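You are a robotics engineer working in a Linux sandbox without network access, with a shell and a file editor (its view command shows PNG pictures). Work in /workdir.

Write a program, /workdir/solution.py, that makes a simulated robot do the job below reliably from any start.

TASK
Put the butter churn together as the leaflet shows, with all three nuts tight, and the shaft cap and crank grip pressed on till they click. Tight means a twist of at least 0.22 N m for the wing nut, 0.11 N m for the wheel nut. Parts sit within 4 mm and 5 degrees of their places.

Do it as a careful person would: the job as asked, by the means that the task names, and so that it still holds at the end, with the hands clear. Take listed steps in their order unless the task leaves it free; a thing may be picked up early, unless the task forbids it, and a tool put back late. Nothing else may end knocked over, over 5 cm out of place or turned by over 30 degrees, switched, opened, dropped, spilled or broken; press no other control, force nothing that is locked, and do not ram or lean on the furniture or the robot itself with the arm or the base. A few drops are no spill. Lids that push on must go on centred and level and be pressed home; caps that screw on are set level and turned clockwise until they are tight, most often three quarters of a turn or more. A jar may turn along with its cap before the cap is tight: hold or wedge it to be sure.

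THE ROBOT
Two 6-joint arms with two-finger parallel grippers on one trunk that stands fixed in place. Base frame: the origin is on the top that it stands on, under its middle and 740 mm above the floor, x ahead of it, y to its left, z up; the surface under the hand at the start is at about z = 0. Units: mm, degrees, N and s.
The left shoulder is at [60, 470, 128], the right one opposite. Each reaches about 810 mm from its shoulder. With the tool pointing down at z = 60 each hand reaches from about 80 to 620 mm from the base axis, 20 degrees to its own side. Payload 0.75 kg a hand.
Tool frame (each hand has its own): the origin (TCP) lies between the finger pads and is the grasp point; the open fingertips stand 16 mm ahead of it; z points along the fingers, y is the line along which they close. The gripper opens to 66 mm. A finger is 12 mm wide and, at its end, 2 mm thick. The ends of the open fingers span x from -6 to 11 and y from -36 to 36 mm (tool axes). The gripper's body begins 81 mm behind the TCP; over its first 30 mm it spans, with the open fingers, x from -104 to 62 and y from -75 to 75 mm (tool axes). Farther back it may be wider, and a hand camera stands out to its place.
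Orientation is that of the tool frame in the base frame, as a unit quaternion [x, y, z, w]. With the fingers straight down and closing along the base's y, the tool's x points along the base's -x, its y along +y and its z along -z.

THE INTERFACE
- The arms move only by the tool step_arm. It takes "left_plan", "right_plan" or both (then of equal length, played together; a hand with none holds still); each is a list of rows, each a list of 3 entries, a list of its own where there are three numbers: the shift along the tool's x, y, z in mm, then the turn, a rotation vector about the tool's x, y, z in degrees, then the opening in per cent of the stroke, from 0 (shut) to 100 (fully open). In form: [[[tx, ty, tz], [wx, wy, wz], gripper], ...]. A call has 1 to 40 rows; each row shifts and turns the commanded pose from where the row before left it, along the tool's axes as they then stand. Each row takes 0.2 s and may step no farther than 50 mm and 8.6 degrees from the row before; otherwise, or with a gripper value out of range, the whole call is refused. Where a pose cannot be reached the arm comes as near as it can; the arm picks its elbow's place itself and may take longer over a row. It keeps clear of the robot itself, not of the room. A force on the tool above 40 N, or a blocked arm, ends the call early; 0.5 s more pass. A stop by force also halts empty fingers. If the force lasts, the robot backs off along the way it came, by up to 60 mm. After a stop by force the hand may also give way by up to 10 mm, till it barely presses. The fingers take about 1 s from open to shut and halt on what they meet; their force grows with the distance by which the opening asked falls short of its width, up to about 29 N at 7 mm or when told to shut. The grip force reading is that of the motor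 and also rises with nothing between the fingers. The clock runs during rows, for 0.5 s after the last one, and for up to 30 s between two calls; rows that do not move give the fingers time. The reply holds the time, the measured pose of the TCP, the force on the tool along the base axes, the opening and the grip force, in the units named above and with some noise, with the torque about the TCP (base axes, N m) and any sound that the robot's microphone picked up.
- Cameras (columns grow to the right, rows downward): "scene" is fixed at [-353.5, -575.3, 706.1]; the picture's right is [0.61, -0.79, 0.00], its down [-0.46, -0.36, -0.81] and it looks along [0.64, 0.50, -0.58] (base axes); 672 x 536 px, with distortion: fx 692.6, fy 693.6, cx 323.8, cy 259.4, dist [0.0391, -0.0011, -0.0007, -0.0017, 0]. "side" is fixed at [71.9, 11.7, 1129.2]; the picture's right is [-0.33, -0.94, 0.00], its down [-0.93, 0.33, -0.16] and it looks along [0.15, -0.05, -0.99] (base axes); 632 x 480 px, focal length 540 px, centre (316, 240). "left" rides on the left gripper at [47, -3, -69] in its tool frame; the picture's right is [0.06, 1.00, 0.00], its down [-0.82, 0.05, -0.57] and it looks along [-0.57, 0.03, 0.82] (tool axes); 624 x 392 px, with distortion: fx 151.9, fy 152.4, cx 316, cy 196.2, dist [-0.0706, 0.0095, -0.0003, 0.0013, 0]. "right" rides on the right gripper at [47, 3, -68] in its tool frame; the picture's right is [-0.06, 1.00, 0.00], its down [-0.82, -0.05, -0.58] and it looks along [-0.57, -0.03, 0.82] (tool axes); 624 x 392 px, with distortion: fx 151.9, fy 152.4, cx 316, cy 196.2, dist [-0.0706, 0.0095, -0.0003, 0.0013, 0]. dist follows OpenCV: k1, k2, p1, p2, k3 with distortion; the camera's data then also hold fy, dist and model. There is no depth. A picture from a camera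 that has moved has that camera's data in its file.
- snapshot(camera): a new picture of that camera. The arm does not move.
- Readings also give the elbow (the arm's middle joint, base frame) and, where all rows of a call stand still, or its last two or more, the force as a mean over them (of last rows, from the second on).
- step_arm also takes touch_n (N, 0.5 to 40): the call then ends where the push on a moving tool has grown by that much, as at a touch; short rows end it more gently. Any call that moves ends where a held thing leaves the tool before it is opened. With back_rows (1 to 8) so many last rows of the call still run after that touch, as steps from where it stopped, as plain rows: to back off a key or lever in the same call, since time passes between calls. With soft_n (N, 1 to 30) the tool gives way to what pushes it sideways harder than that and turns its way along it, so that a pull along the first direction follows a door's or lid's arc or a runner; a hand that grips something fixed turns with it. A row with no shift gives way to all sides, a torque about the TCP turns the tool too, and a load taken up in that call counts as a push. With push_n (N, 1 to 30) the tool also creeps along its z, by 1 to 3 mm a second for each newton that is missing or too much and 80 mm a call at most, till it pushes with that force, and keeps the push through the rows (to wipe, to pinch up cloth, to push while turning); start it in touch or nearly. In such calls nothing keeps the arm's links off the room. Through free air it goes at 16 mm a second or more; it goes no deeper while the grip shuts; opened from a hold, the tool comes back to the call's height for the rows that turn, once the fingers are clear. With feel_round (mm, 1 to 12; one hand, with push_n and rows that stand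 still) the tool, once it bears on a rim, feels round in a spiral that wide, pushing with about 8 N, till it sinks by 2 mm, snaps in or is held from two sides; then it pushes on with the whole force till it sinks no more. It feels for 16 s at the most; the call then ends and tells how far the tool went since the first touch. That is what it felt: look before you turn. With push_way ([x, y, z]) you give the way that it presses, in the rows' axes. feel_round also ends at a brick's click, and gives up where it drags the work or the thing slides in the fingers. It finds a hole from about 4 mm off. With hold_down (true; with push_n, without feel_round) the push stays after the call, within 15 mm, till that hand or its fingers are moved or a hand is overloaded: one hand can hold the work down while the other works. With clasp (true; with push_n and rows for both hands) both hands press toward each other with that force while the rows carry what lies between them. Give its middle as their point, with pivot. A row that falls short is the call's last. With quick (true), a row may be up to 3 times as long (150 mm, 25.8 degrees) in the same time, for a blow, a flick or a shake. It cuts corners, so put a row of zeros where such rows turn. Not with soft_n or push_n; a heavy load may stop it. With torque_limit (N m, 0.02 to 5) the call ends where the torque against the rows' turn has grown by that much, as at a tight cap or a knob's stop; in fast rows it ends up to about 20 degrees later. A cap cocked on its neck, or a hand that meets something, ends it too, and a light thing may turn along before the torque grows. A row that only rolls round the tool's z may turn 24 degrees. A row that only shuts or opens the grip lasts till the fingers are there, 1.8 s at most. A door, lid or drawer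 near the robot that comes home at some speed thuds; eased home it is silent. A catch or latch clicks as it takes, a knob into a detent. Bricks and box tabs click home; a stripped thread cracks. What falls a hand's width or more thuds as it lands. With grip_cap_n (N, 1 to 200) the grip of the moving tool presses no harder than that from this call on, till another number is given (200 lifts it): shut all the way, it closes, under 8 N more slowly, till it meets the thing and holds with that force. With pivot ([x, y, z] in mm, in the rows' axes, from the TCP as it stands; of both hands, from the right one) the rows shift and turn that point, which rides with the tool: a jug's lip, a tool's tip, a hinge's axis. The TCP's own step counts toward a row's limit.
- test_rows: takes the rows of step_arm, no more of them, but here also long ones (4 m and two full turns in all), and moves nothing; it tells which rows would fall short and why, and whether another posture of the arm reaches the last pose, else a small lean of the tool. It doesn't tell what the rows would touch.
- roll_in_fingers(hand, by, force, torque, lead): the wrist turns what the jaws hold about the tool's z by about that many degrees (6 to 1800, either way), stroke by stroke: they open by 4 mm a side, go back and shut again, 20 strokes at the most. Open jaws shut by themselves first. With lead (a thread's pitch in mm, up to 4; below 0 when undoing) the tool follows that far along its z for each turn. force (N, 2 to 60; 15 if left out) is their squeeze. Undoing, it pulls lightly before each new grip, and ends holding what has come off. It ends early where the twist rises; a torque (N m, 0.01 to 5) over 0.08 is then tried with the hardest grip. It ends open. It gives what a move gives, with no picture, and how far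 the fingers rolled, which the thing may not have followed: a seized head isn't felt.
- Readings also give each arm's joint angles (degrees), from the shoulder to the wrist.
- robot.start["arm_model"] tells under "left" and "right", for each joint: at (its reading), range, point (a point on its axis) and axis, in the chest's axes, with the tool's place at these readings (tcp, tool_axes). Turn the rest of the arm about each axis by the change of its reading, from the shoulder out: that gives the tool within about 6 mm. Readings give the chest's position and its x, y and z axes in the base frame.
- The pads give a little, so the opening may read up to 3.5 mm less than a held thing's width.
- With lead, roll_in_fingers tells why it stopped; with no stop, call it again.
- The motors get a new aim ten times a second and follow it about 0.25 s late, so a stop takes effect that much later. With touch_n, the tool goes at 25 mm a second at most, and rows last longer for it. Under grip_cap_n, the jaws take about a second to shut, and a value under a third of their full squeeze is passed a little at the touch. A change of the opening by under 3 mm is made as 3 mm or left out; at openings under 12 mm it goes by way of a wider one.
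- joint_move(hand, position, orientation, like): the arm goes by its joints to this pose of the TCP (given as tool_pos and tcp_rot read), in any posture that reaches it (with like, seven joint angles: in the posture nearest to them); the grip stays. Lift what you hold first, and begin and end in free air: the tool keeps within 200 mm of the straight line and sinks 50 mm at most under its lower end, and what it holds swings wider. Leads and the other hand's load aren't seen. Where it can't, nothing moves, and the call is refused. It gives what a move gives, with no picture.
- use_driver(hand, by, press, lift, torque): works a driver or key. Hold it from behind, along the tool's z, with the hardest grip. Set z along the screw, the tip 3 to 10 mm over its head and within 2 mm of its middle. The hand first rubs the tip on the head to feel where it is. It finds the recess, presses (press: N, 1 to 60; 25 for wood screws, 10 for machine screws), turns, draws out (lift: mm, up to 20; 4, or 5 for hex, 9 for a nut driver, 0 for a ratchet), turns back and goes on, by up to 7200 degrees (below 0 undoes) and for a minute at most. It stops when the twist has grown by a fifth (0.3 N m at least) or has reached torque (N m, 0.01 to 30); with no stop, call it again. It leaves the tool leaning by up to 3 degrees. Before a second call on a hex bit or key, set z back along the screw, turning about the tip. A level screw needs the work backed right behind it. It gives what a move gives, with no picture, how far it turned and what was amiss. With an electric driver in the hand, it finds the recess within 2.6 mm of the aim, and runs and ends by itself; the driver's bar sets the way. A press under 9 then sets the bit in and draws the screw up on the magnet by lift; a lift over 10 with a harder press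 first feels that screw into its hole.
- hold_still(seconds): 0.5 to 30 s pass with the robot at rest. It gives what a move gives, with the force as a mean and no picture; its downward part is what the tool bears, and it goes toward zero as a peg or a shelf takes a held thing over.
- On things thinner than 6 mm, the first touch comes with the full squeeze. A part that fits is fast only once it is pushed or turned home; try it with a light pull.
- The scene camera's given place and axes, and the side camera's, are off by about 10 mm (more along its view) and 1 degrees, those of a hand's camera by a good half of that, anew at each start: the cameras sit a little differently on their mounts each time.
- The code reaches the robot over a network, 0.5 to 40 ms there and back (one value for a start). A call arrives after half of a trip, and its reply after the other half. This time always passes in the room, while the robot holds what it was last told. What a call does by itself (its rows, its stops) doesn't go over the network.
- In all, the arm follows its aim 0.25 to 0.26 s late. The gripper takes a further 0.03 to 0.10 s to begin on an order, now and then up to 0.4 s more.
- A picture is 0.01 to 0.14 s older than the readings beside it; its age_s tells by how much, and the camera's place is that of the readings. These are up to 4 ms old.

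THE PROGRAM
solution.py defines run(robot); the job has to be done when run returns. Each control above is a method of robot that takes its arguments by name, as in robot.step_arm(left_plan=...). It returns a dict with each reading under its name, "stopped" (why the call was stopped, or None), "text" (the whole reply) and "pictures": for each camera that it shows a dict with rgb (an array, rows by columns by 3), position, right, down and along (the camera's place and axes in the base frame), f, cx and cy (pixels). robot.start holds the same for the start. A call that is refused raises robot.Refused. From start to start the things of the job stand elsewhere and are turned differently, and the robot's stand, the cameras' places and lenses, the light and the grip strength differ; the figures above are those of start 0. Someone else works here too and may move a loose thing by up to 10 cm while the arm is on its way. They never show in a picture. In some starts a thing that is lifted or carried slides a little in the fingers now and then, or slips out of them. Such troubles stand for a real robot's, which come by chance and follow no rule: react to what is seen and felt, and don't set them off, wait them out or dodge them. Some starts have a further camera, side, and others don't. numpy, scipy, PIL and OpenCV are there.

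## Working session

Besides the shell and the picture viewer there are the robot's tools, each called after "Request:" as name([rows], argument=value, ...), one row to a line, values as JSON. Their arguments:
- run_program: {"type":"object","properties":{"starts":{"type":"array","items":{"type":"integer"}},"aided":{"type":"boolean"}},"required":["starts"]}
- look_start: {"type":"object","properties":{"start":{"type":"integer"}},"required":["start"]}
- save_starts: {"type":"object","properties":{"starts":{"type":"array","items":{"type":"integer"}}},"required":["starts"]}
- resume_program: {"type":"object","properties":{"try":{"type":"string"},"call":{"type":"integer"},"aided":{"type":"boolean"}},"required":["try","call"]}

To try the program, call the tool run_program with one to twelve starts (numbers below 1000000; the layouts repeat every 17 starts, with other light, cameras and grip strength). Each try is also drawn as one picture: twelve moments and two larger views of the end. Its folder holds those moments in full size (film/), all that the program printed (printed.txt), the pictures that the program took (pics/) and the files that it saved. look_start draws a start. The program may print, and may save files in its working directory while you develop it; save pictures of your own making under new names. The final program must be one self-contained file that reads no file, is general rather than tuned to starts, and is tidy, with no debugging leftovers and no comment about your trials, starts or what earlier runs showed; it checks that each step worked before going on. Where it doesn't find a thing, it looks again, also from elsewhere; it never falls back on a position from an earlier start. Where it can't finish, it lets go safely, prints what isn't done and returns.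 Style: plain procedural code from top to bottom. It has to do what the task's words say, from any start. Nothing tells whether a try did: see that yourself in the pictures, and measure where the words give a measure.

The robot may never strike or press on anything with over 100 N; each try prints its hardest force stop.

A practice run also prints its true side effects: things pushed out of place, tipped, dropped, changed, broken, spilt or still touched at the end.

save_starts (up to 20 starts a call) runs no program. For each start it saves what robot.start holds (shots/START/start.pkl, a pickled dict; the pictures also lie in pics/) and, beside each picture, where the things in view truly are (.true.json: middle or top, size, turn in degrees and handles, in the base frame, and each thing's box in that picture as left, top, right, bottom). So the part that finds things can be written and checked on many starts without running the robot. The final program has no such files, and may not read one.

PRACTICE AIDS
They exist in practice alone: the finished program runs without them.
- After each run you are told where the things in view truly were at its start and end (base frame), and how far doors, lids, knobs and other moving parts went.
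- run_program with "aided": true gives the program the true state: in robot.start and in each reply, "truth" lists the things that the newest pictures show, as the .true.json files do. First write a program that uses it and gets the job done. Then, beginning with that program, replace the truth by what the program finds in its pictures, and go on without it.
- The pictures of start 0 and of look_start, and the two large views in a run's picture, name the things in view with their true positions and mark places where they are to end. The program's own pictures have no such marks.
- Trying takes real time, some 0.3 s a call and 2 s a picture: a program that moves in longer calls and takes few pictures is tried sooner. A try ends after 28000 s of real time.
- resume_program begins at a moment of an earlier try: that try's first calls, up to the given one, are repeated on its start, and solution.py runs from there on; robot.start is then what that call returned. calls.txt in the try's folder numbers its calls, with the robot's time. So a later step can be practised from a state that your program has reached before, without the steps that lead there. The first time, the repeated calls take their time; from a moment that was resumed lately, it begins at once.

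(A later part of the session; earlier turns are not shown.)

```bash
cd /workdir; cat src/i_screw.py src/j_survey.py src/k_find.py
```

```text
# ---------------------------------------------------------------- screwing and pressing

# For each nut: the thread's pitch, and the twist in N m, beyond the wrist's own friction, at which it is left.
THREADS = {"wing nut": (1.25, 0.45), "wheel nut": (1.0, 0.2)}


def wind(arm, nut, angle, pitch, pace, **options):
    """Takes the hand clockwise round the nut's axis, pace degrees a row, sinking by pitch a turn; gives the angle made."""
    count, roll = int(abs(angle) / pace) + 1, arm.q[5]
    joints = np.array([joints_for(arm, *holding_pose(nut.grasp, sunk(nut, pitch * a / 360), rot_z(-a) @ nut.axes))
                       for a in np.linspace(0, angle, count + 1)])
    joints[:, 5] = np.unwrap(joints[:, 5], period=360)
    stopped = drive(arm, arm.aim + joints[1:] - joints[0], still=1, **options)
    return arm.q[5] - roll, stopped


def sunk(nut, by):
    return at_height(nut.p, max(nut.p[2] - by, nut.floor))


def turn_nut(arm, nut, angle, pace, **options):
    pitch = THREADS[nut.name][0]
    made, stopped = wind(arm, nut, angle, pitch, pace, **options)
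    nut.p, nut.axes = sunk(nut, pitch * made / 360), rot_z(-made) @ nut.axes
    return made, stopped


def holds_nut(arm, nut):
    return nut.grasp.width - 6 < arm.opening < nut.grasp.width + 3


def close_on_nut(arm, nut):
    """Lines the open fingers up with a nut on its thread, by sight, and shuts them on it."""
    for _ in range(3):
        nut.p, nut.axes, support = fit([look(arm)], nut.shape, nut.p, nut.axes, [2, 2, 0.2, 0, 0, nut.shape.period / 3])
        nut.p = sunk(nut, 0)
        edge_up(arm, *holding_pose(nut.grasp, nut.p, nut.axes))
        set_fingers(arm, 0)
        note('afresh', arm.opening, '%.1f' % arm.q[5], (nut.p - arm.p) @ arm.axes, '%.2f' % support, nut.p, seen(nut.name))
        if holds_nut(arm, nut):
            return
        set_fingers(arm, 2 * nut.shape.radius + 7)
    leave_nut(arm, nut)
    raise Trouble("the %s is not on its thread" % nut.name)


def grip_afresh(arm, nut):
    set_fingers(arm, 2 * nut.shape.radius + 7)
    back = (arm.q[5] + 150) // nut.shape.period * nut.shape.period
    wind(arm, nut, -back, 0, 7)
    nut.axes = rot_z(back) @ nut.axes
    close_on_nut(arm, nut)


def twist(arm):
    return world.reply[arm.name + "_moment"][2]


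def screw(arm, nut, most):
    """Turns a nut on by so many degrees at most, in small steps once it drags; tells whether it has become tight."""
    tight = THREADS[nut.name][1]
    total, idle, dragging = 0, [0.14], 0
    while total < most - 10:
        if arm.q[5] > (160 if dragging else 110) or not holds_nut(arm, nut):
            grip_afresh(arm, nut)
        if dragging:
            total += max(turn_nut(arm, nut, 4, 4)[0], 1)
            dragging = 15 if twist(arm) > np.median(idle) + 0.1 else dragging - 1
            note('  ', twist(arm), arm.opening)
            if twist(arm) > np.median(idle) + tight and holds_nut(arm, nut):
                return True
            continue
        pace = 7 if nut.p[2] > nut.floor + 2 else 4.8
        made, stopped = turn_nut(arm, nut, min(150 - arm.q[5], most - total), pace, torque_limit=0.5 * tight)
        total += max(made, 10)
        note('stroke %.0f' % total, bool(stopped), twist(arm))
        if stopped or twist(arm) > np.median(idle) + 0.1:
            dragging = 15
        else:
            idle.append(twist(arm))
    return False


def reach_for_nut(nut):
    """Shuts the fingers of a hand on a nut that is on its thread; gives the arm."""
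    choices = [(arm is not world.worker, joints_for(arm, grasp.p, grasp.axes)[5], arm, grasp)
               for arm in world.arms for grasp in ranked_grasps(arm, nut, [0])]
    if not choices:
        raise Trouble("the %s cannot be reached" % nut.name)
    _, _, arm, nut.grasp = min(choices, key=lambda choice: choice[:2])
    make_way(arm)
    set_fingers(arm, 2 * nut.shape.radius + 7)
    travel(arm, nut.grasp.p + 30 * UP, nut.grasp.axes)
    move_to(arm, nut.grasp.p, nut.grasp.axes, 8)
    close_on_nut(arm, nut)
    return arm


def leave_nut(arm, nut):
    relax(arm)
    set_fingers(arm, 2 * nut.shape.radius + 7)
    move_to(arm, arm.p + 40 * UP)


def poise(at, opening, yaws):
    """The handiest arm and pose with the fingertips at a point of the churn."""
    balls = things()
    poses = [(arm, at - axes @ [PAD, 0, 16], axes, pitch) for arm in world.arms for pitch in (0, 10, 20) for yaw in yaws
             for axes in [facing(yaw, pitch)]]
    costs = [strain_of_pose(arm, p + 14 * UP, axes, 14, opening, balls, -5) for arm, p, axes, _ in poses]
    costs = [(cost + 2 * pitch + 20 * (arm is not world.worker) + 0.1 * norm(rot_vector(axes @ arm.axes.T)), n)
             for n, (cost, (arm, _, axes, pitch)) in enumerate(zip(costs, poses)) if cost is not None]
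    if not costs:
        raise Trouble("the top of the churn cannot be reached")
    arm, p, axes, _ = poses[min(costs)[1]]
    make_way(arm)
    set_fingers(arm, opening)
    travel(arm, p + 22 * UP, axes)
    return arm, p, axes


def press(part, force):
    """Presses down on a part's top with the shut fingertips, harder and harder till it clicks."""
    top, clicks = part.p + part.axes[:, 2] * (part.shape.height - 10), world.clicks
    arm, p, axes = poise(top, 0, range(0, 360, 15))
    settle(arm, p + 7 * UP, axes, 0.8, back=10, tries=4)
    shift(arm, -8 * UP)
    for _ in range(force // 4):
        if world.clicks > clicks or drive(arm, [arm.aim + strain(arm, -4 * UP, top)], still=2):
            break
        note('press', arm.p - p, arm.force, world.clicks)
    relax(arm)
    move_to(arm, p + 25 * UP, axes, 8)


def rock_wheel(wheel):
    """Nudges the crank pin to and fro, so that the wheel's teeth drop in between the pinion's."""
    pin = wheel.p + wheel.axes @ [CRANK, 0, 19]
    out = bearing(pin - wheel.p)
    arm, p, axes = poise(pin, 14, (out, out + 180))
    settle(arm, p + 14 * UP, axes, 1.0, back=10, tries=3)
    shift(arm, p - arm.p)
    for side in (1, -1, 0):
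        move_to(arm, p + polar(13 * side, out + 90), axes, 1.5)
    move_to(arm, p + 25 * UP, axes, 8)


# ---------------------------------------------------------------- the first look round

HIGH = 350
# Poses of the hand: bearing and distance from the shoulder, height, yaw, pitch and roll.
MAIN_POSES = ((0, 280, 230, 60, 0, 0), (0, 480, 230, 0, 20, 0), (-15, 400, 260, -90, 0, 15), (-20, 520, 225, 40, 25, 0),
              (-30, 300, 225, -40, -12, 0), (-40, 450, 240, 90, 0, -15), (-45, 540, 225, -20, 15, 10), (-55, 330, 260, 20, 10, 18),
              (-62, 500, 225, -80, 5, 0), (-70, 540, 230, 60, 12, -12), (-80, 380, 225, 110, 0, 0), (-90, 280, 240, -30, 15, -15))
BACK_POSES = ((-105, 360, 230, 20, 15, 0), (-120, 420, 230, -40, 20, 0), (-130, 300, 240, 30, 10, 0), (-150, 300, 230, 70, 15, 0))
LEAFLET_POSES = ((-62, 400, HIGH, 50, 10), (-33, 390, HIGH, -3, 32))
LEAFLET_LEAN, LEAFLET_WIDTH, LEAFLET_HEIGHT = 0.5, 430, 280


def survey_pose(arm, out, radius, z, yaw=0, pitch=0, roll=0):
    """A pose given for the left arm, by its bearing and distance from the shoulder; mirrored for the right one."""
    side = np.sign(arm.shoulder[1])
    axes = rot_z(side * out) @ rot_y(-pitch) @ rot_x(side * roll) @ facing(side * yaw)
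    return at_height(arm.shoulder + polar(radius, side * out), z), axes


def rise(arm):
    """Lifts the hand straight up over everything, leaning it outward where the reach ends."""
    path, out = [], bearing(arm.p - arm.shoulder)
    for z in np.linspace(arm.p[2], max(HIGH, arm.p[2]), 8)[1:]:
        for pitch in range(0, 60, 2):
            axes = rot_z(out) @ rot_y(-pitch) @ rot_z(-out) @ arm.axes
            if within_reach(arm, at_height(arm.p, z), axes, 590):
                path.append(joints_for(arm, at_height(arm.p, z), axes))
                break
    follow(arm, path)


def go_high(arm, p, axes):
    goal = joints_for(arm, p, axes)
    path = np.linspace(arm.q, goal, int(abs(goal - arm.q).max() / 10) + 2)[1:]
    if follow(arm, [(raised(arm, q, HIGH) or [q])[-1] for q in path], 45):
        raise Trouble(world.reply["stopped"])


def track_corners(first, second):
    """Rays to the corners that two pictures from nearly the same place share."""
    one, two = (cv2.cvtColor(view.rgb, cv2.COLOR_RGB2GRAY) for view in (first, second))
    corners = cv2.goodFeaturesToTrack(one, 900, 0.01, 4)
    there, found, _ = cv2.calcOpticalFlowPyrLK(one, two, corners, None, winSize=(13, 13), maxLevel=3)
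    back = cv2.calcOpticalFlowPyrLK(two, one, there, None, winSize=(13, 13), maxLevel=3)[0]
    good = (found[:, 0] > 0) & (norm(back - corners)[:, 0] < 0.7)
    return (first, camera_rays(first, corners[good])), (second, camera_rays(second, there[good]))


def leaflet_tracks(arm):
    """Corners seen in pairs of pictures from high up."""
    tracks = []
    for out, *rest in LEAFLET_POSES:
        pair = []
        for step in (0, 4.5):
            go_high(arm, *survey_pose(arm, out + step, *rest))
            pair.append(look(arm))
        tracks.append(track_corners(*pair))
    go_high(arm, *survey_pose(arm, 0, 250, HIGH))
    return tracks


def triangulate(one, two):
    (first, a), (second, b) = one, two
    a, b = a @ first.frame.T, b @ second.frame.T
    across = np.cross(a, b)
    size = np.maximum(norm(across), 1e-6)
    depth = (np.cross(second.eye - first.eye, b) * across).sum(1) / size ** 2
    good = (depth > 60) & (abs(across @ (second.eye - first.eye)) / size < 0.01 * depth)
    return (first.eye + a * depth[:, None])[good]


def find_leaflet(tracks, slack):
    """Finds the leaning sheet among the corners that stand above the table, and marks it and its stand as obstacles."""
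    points = np.vstack([triangulate(*track) for track in tracks])
    points = points[(points[:, 2] > 40) & (points[:, 2] < LEAFLET_HEIGHT + slack) & (norm(points[:, :2] - [300, 0]) < 600)]
    best = np.zeros(0, int), 0, 0
    for yaw in range(-100, 101):
        offsets = points @ polar(1, yaw, -LEAFLET_LEAN)
        counts = (abs(offsets - offsets[:, None]) < slack).sum(1)
        if len(points) and counts.max() > len(best[0]):
            near = np.flatnonzero(abs(offsets - offsets[counts.argmax()]) < slack)
            best = near, yaw, np.median(offsets[near])
    near, yaw, offset = best
    if len(near) < 40:
        raise Trouble("the leaflet's stand is not found")
    along = points[near] @ polar(1, yaw + 90)
    middle = np.percentile(along[abs(along - np.median(along)) < LEAFLET_WIDTH * 0.8], [1.5, 98.5]).mean()
    side = LEAFLET_WIDTH / 2 - 10
    balls = [rod((22 + LEAFLET_LEAN * z, -side, z), (22 + LEAFLET_LEAN * z, side, z), 20, 28) for z in range(0, LEAFLET_HEIGHT, 25)]
    balls += [rod((150, y, 0), (150, y, 250), 20, 40) for y in (-150, 150)] + [rod((x, -side, -10), (x, side, -10), 20, 50) for x in (70, 120, 170)]
    world.leaflet_balls = moved(np.vstack(balls), rot_z(yaw) @ [offset, middle, 0], rot_z(yaw)) + [0, 0, 0, 2 * slack - 12]
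    note('leaflet', len(points), len(near), yaw, offset, middle)


def survey_views(arm, poses, margin):
    """Pictures from these poses, or from as much above them as the obstacles ask for."""
    views = []
    for pose in poses:
        low = joints_for(arm, *survey_pose(arm, *pose))
        for q in [low] + raised(arm, low, HIGH):
            path = (within_reach(arm, *true_pose(arm, q), 599) and clearance(arm, q, obstacles(arm)) > margin
                    and route(arm, arm.q, q, margin))
            if path:
                if follow(arm, path, 45):
                    raise Trouble(world.reply["stopped"])
                views.append(look(arm))
                find_table(views[-1])
                break
    return views


# ---------------------------------------------------------------- finding the parts

# The range of each part's colour against the table's, in logarithms: lightness, red over green, green over blue.
BRASS = (-0.95, 0.1), (0.1, 0.35), (0.4, 1.1)
PALE_WOOD = (-0.35, 0.2), (0.1, 0.25), (0.19, 0.38)
COLOURS = {
    "base": ((-0.5, -0.1), (-0.26, -0.13), (0.03, 0.14)),
    "lid": PALE_WOOD,
    "seal": ((-0.6, -0.1), (0.4, 0.9), (0.22, 0.55)),
    "wheel": ((-0.8, -0.1), (0.55, 1.4), (-0.05, 0.16)),
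    "jar": ((-0.2, 0.0), (-0.12, -0.04), (-0.01, 0.03)),
    "paddle": ((-1.1, 0.1), (0.1, 0.27), (0.2, 0.45)),
    "holder": PALE_WOOD,
    "grip": ((-1.3, -0.4), (0.12, 0.4), (0.02, 0.18)),
    "cork": ((-0.4, 0.15), (0.15, 0.28), (0.26, 0.42)),
    "pinion": BRASS,
    "wing nut": BRASS,
    "spacer": ((-1.5, -0.4), (-0.05, 0.04), (-0.06, 0.04)),
    "cap": ((0.14, 0.7), (-0.04, 0.04), (-0.04, 0.04)),
    "wheel nut": ((-0.7, 0.5), (-0.04, 0.04), (-0.05, 0.04)),
}
BARE_TABLE = (-0.06, 0.06), (-0.02, 0.02), (-0.02, 0.02)
SHADED_TABLE = (-0.3, 0.12), (-0.03, 0.03), (-0.03, 0.03)


def rests(part):
    """The ways in which a part may rest: its axes and the height of its origin."""
    ways = [(np.eye(3), 0)]
    if part.name in ("wing nut", "grip") or part.dropped and part.name in LYING:
        ways.append(LYING[part.name])
    if part.dropped and part.name in ("cork", "pinion", "wheel nut"):
        ways.append((rot_x(180), part.shape.height - 10))
    return ways


def open_pixels(view):
    """The pixels of a view that neither the hand nor the jar hides."""
    mask, jar = np.zeros(view.rgb.shape[:2], np.uint8), named("jar")
    mask[2:175, 2:-2] = 1
    if jar.found:
        rims = project(view, moved(jar.shape.balls, jar.p, jar.axes)[:, :3])
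        cv2.fillPoly(mask, [cv2.convexHull(rims.astype(np.int32))], 0)
    return mask


def top_view(views):
    """The table as seen from above, in colours against the table's own: the median of the five best views of each cell."""
    grid = MAP + np.float32([0, 0, 7])
    layers, weights = np.full((5,) + MAP.shape, np.inf, np.float32), np.zeros((5,) + MAP.shape[:2], np.float32)
    for view in views:
        pixels, distance = project(view, grid), norm(grid - view.eye)
        shown = sample(open_pixels(view), pixels) * (distance < 1.9 * view.eye[2])
        tones = np.log(view.rgb.astype(np.float32) + 6) - np.float32(view.table_light + view.table_hue)
        weight = shown * view.eye[2] ** 2 / distance ** 4
        better = weight > weights.min(0)
        cells = (weights.argmin(0)[better], *np.nonzero(better))
        layers[cells], weights[cells] = sample(tones, pixels)[better], weight[better]
    count = (weights > 0).sum(0)
    tones = np.take_along_axis(np.sort(layers, 0), ((count - 1).clip(0) // 2)[None, ..., None], 0)[0]
    tones[count == 0] = -3
    light = tones.mean(2)
    grey = np.float32((abs(tones - light[..., None]).max(2) < 0.04) & (abs(light) < 0.6))
    around = masked_blur(light, grey, 10)
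    around = masked_blur(light, grey * (abs(light - around) < 0.1), 8)
    return np.dstack([light - around, tones[..., 0] - tones[..., 1], tones[..., 1] - tones[..., 2]])


def likeness(top, colour):
    """How well each cell of the top view agrees with a range of colours, from 0 to 1."""
    low, high = np.float32(colour).T
    slack = np.float32([0.03, 0.006, 0.006]) + 0.12 * np.minimum(abs(low), abs(high))
    return np.exp(-0.5 * ((np.maximum(np.maximum(low - top, top - high), 0) / slack) ** 2).sum(2))


def silhouette(shape, p, axes, half):
    """The cells round the origin that a part covers."""
    marks = np.arange(-3 * half - 1, 3 * half + 2) * CELL / 3
    points = np.stack(np.meshgrid(marks, marks, [2.0, 7.0, 12.0], indexing="ij"), -1)
    covered = inside(shape, (points.reshape(-1, 3) - p) @ axes).reshape(points.shape[:3]).any(2)
    return cv2.resize(np.float32(covered), (2 * half + 1,) * 2, interpolation=cv2.INTER_AREA)


def free_cells():
    """The cells of the map that no known thing covers."""
    free = np.ones(MAP.shape[:2], np.float32)
    feet = [hoop(105, 0, 8, arm.shoulder[:2]) for arm in world.arms] + [hoop(60, 0, 8, (-10, 0)), world.leaflet_balls]
    for balls in feet + [footprint(part) for part in world.parts if part.found]:
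        outline = cv2.convexHull(np.round(map_pixels(balls)).astype(np.int32))
        cv2.fillPoly(free, [outline], 0)
        cv2.polylines(free, [outline], True, 0, 5)
    return free


def candidates(part, axes, z, top, count):
    """The likeliest poses in the top view of a part that rests in this way, each with its score."""
    shape = world.shapes.get(part.name + " from afar", part.shape)
    p = at_height(-axes[:, 2] * (shape.height - 10) / 2, z)
    half = int(max(shape.radius, 25) / CELL) + 12
    body = silhouette(shape, p, axes, half)
    away = ndimage.distance_transform_edt(body < 0.3) * CELL - {"jar": 14, "paddle": 7}.get(part.name, 0)
    rim = np.float32((away > 3) & (away < 11))
    like = likeness(top, COLOURS[part.name]) * (1 - likeness(top, BARE_TABLE)) * free_cells()
    unlike = np.maximum(like, 0.6 * (1 - likeness(top, SHADED_TABLE)))
    period = 360 if abs(axes[2, 2]) < 0.9 else shape.period * (shape.radius > 44 or part.name == "wing nut")
    yaws, scores = np.arange(0, max(period, 1), 6 if shape.radius > 60 else 15), []
    for yaw in yaws:
        turn = cv2.getRotationMatrix2D((half, half), float(yaw), 1)
        within, around = (cv2.warpAffine(k, turn, k.shape) / k.sum() for k in (body, rim))
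        scores.append(cv2.filter2D(like, -1, within) - cv2.filter2D(unlike, -1, around))
    score, found = np.max(scores, 0), []
    while len(found) < count and score.max() > 0.05:
        cell = np.unravel_index(score.argmax(), score.shape)
        turn = rot_z(yaws[np.argmax([s[cell] for s in scores])])
        found.append(Record(name=part.name, shape=shape, p=MAP[cell] + turn @ p, axes=turn @ axes, score=score[cell]))
        score[norm(MAP - MAP[cell]) < max(1.2 * shape.radius, 22)] = -1
    return found


def nearest_views(views, p, count):
    """The views that show a point of the table best."""
    shown = [view for view in views for u, v in [project(view, p)] if 20 < u < view.rgb.shape[1] - 20 and 15 < v < 170]
    return sorted(shown, key=lambda view: norm(view.eye - p))[:count]


def refit_either_way(part, views, spread):
    """Fits a part as it is taken to lie and, where that may be mistaken, also turned about."""
    turns = range(0, 360, 30) if part.name == "wheel" else (0, 180) if part.name == "lid" or abs(part.axes[2, 2]) < 0.9 else (0,)
    guesses = [Record(**{**vars(part), "p": middle(part) + rot_z(turn) @ (part.p - middle(part)),
                         "axes": rot_z(turn) @ part.axes, "stands_for": part}) for turn in turns]
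    supports = [refit(guess, views, spread) for guess in guesses]
    best = guesses[int(np.argmax(supports))]
    part.p, part.axes = best.p, best.axes
    return max(supports)


def find_parts(views, wanted):
    """Finds parts by their colour and outline from above, and proves each by its edges in the views."""
    for part in wanted:
        part.found = False
    if named("shaft").in_holder:
        named("shaft").found = named("holder").found
    top = top_view(views)
    for part in wanted:
        guesses, proven = [guess for rest in rests(part) for guess in candidates(part, *rest, top, 8)], []
        for guess in sorted(guesses, key=lambda guess: -guess.score)[:3 if part.shape.radius > 50 else 8]:
            near = nearest_views(views, middle(guess), 6)
            guess.support = refit_either_way(guess, near, {"jar": 8, "paddle": 9, "wheel nut": 14}.get(part.name, 4))
            merit = guess.score + 2.5 * guess.support - 0.4 * sum(norm(guess.p - p) < 15 for p in part.looked_at)
            note('guess', part.name, guess.p, '%.2f %.2f' % (guess.score, guess.support), len(near))
            if guess.support > 0.2 and sample(free_cells(), map_pixels(middle(guess))) > 0.5:
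                proven.append((merit, len(proven), guess))
                if merit > 1.8:
                    break
        if proven:
            guess = max(proven)[2]
            part.p, part.axes, part.support, part.found = guess.p, guess.axes, guess.support, True
        if proven and part.name == "jar":
            top = top_view(views)
        if proven and part.name == "holder" and named("shaft").in_holder:
            named("shaft").p, named("shaft").found = part.p + 4 * UP, True


def search(wanted):
    """Looks for parts again: first round the place where they were, then all over the table from new places."""
    for turn, count in ((0, 6), (5, 32), (-5, 32)):
        poses = [(arm, (out + turn, radius, z, yaw + 5 * turn, pitch, roll))
                 for arm in world.arms for out, radius, z, yaw, pitch, roll in MAIN_POSES + BACK_POSES]
        nearness = [min(norm((survey_pose(arm, *pose)[0] - part.p)[:2]) for part in wanted) for arm, pose in poses]
        poses = [poses[n] for n in sorted(np.argsort(nearness)[:count])]
        views = []
        for arm in world.arms:
            if any(owner is arm for owner, _ in poses):
                make_way(arm)
                views += survey_views(arm, [pose for owner, pose in poses if owner is arm], 20)
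        find_parts(views, wanted)
        wanted = [part for part in wanted if not part.found]
        if not wanted:
            return
    raise Missing("the %s is not to be found" % wanted[0].name)


def survey():
    """Finds the leaflet's stand, calibrates both arms and finds all parts."""
    for arm in world.arms:
        arm.errors = np.zeros(17)
        reset_aim(arm)
        rise(arm)
    for arm in world.arms:
        go_high(arm, *survey_pose(arm, 0, 250, HIGH))
    tracks = [track for arm in world.arms for track in leaflet_tracks(arm)]
    find_leaflet(tracks, 25)
    views = []
    for arm in world.arms:
        views += survey_views(arm, MAIN_POSES, 20) + survey_views(arm, BACK_POSES, 30)
        park(arm)
    gap = calibrate(views, ((16, 1), (10, 2), (4, 4)))
    note('calibrated', len(views), gap)
    if gap > 3:
        raise Trouble("the arms cannot be calibrated")
    for track in tracks:
        for view, _ in track:
            place_camera(view)
    find_leaflet(tracks, 7)
    wanted = [part for part in world.parts if part.name in COLOURS]
    find_parts(views, wanted)
    if not all(part.found for part in wanted):
        search([part for part in wanted if not part.found])
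    for part in wanted:
        if not is_seen(part, part.support - 0.05):
            examine(part)
    corners = [part.p for part in world.parts] + [arm.shoulder for arm in world.arms]
    world.table = cv2.convexHull(np.float32(corners)[:, :2].copy())


def stands_in_holder(shaft):
    """Fits the holder to pictures from close by, and the shaft in it; tells whether the shaft is there."""
    holder = named("holder")
    for _ in range(3):
        shaft.p, shaft.axes, shaft.found, shaft.in_holder = holder.p + 4 * UP, rot_z(bearing(shaft.axes[:, 0])), True, True
        arm = nearest_arm(holder.p)
        make_way(arm)
        views = look_round(arm, holder.p + 100 * UP, 145, (30, 45), (-40, 40))
        if is_seen(holder, refit(holder, views, 3)):
            shaft.p, shaft.axes, support = fit(views, shaft.shape, holder.p + 4 * UP, shaft.axes, [1, 1, 0, 1, 1, 30])
            note('examine shaft', len(views), shaft.p, '%.2f' % support, seen('shaft'))
            shaft.found = shaft.in_holder = is_seen(shaft, support)
            return shaft.found
        holder.looked_at.append(holder.p)
        search([holder])
    raise Trouble("the shaft's holder cannot be made out")


def examine(part):
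    """Fits a loose part to pictures from close by; searches for it where it is gone."""
    where = part.p
    if part.name == "shaft" and (part.in_holder or not part.found):
        if stands_in_holder(part):
            return
        part.p, part.dropped = where, True
    for _ in range(3):
        if not part.found:
            search([part])
        arm = nearest_arm(part.p)
        make_way(arm)
        views = look_round(arm, middle(part), 92 + 0.8 * part.shape.radius + 0.6 * part.shape.height, (55, 68, 42), (-35, 35))
        support = fit_closely(part, views)
        note('examine', part.name, len(views), part.p, part.axes[:, 2], bearing(part.axes[:, 0]), '%.2f' % support, seen(part.name))
        if is_seen(part, support):
            if part.name == "pinion" and upright(part):
                find_square(part, views + look_round(arm, part.p + 16 * UP, 78, (70, 60), (-45, 45)))
            return
        part.found = False
        part.looked_at.append(part.p)
    raise Trouble("the %s cannot be made out" % part.name)


def fit_closely(part, views):
    """Fits a resting part by its plain shape, in each way that it may have come to rest, then by its teeth if it has any."""
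    plain = world.shapes.get(part.name + " from afar", world.shapes[part.name])
    guesses = [Record(**{**vars(part), "shape": plain, "stands_for": part})]
    for axes, z in rests(part) if part.dropped else ():
        for yaw in (0, 45, 90, 135) if abs(axes[2, 2]) < 0.9 else (bearing(part.axes[:, 0]),):
            p = at_height(middle(part) - rot_z(yaw) @ axes[:, 2] * (plain.height - 10) / 2, z)
            guesses.append(Record(**{**vars(guesses[0]), "p": p, "axes": rot_z(yaw) @ axes}))
    supports = [refit_either_way(guess, views, 6 if part.dropped else 3.5) for guess in guesses]
    best, support = guesses[int(np.argmax(supports))], max(supports)
    part.p, part.axes, part.shape = best.p, best.axes, world.shapes[part.name] if upright(best) else plain
    if part.shape is not plain:
        spread = [2.5, 2.5, 0, 0, 0, 4] if part.name == "wheel" else [1, 1, 0, 0, 0, 15]
        part.p, part.axes, fine = fit(views, part.shape, part.p, part.axes, spread, neighbours(part))
        support = max(support, fine)
    if part.name == "wheel":
        find_pin(part, views)
    note('closely', np.array(supports), support)
    return support


def find_pin(wheel, views):
    """Turns the wheel's model on by whole teeth till its crank pin agrees with the views."""
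    turns = [rot_z(11.25 * k) @ wheel.axes for k in range(-16, 16)]
    supports = [fit(views, world.shapes["crank pin"], wheel.p, axes, [0.3, 0.3, 0, 0, 0, 0.5], search=False)[2] for axes in turns]
    note('pin', np.argmax(supports) - 16, np.sort(supports)[-3:])
    wheel.axes = turns[int(np.argmax(supports))]


def find_square(pinion, views):
    """Turns the pinion's model on by whole teeth till its square hole agrees with the views."""
    pinion.p, pinion.axes, _ = fit(views, pinion.shape, pinion.p, pinion.axes, [0.7, 0.7, 0.5, 0, 0, 4], neighbours(pinion))
    turns = [rot_z(36 * k) @ pinion.axes for k in range(5)]
    supports = [fit(views, world.shapes["pinion's hole"], pinion.p, axes, [0.2, 0.2, 0.2, 0, 0, 0.3], search=False)[2] for axes in turns]
    pinion.axes = turns[int(np.argmax(supports))]
    note('square', len(views), np.array(supports), bearing(pinion.axes[:, 0]), seen('pinion'))
```

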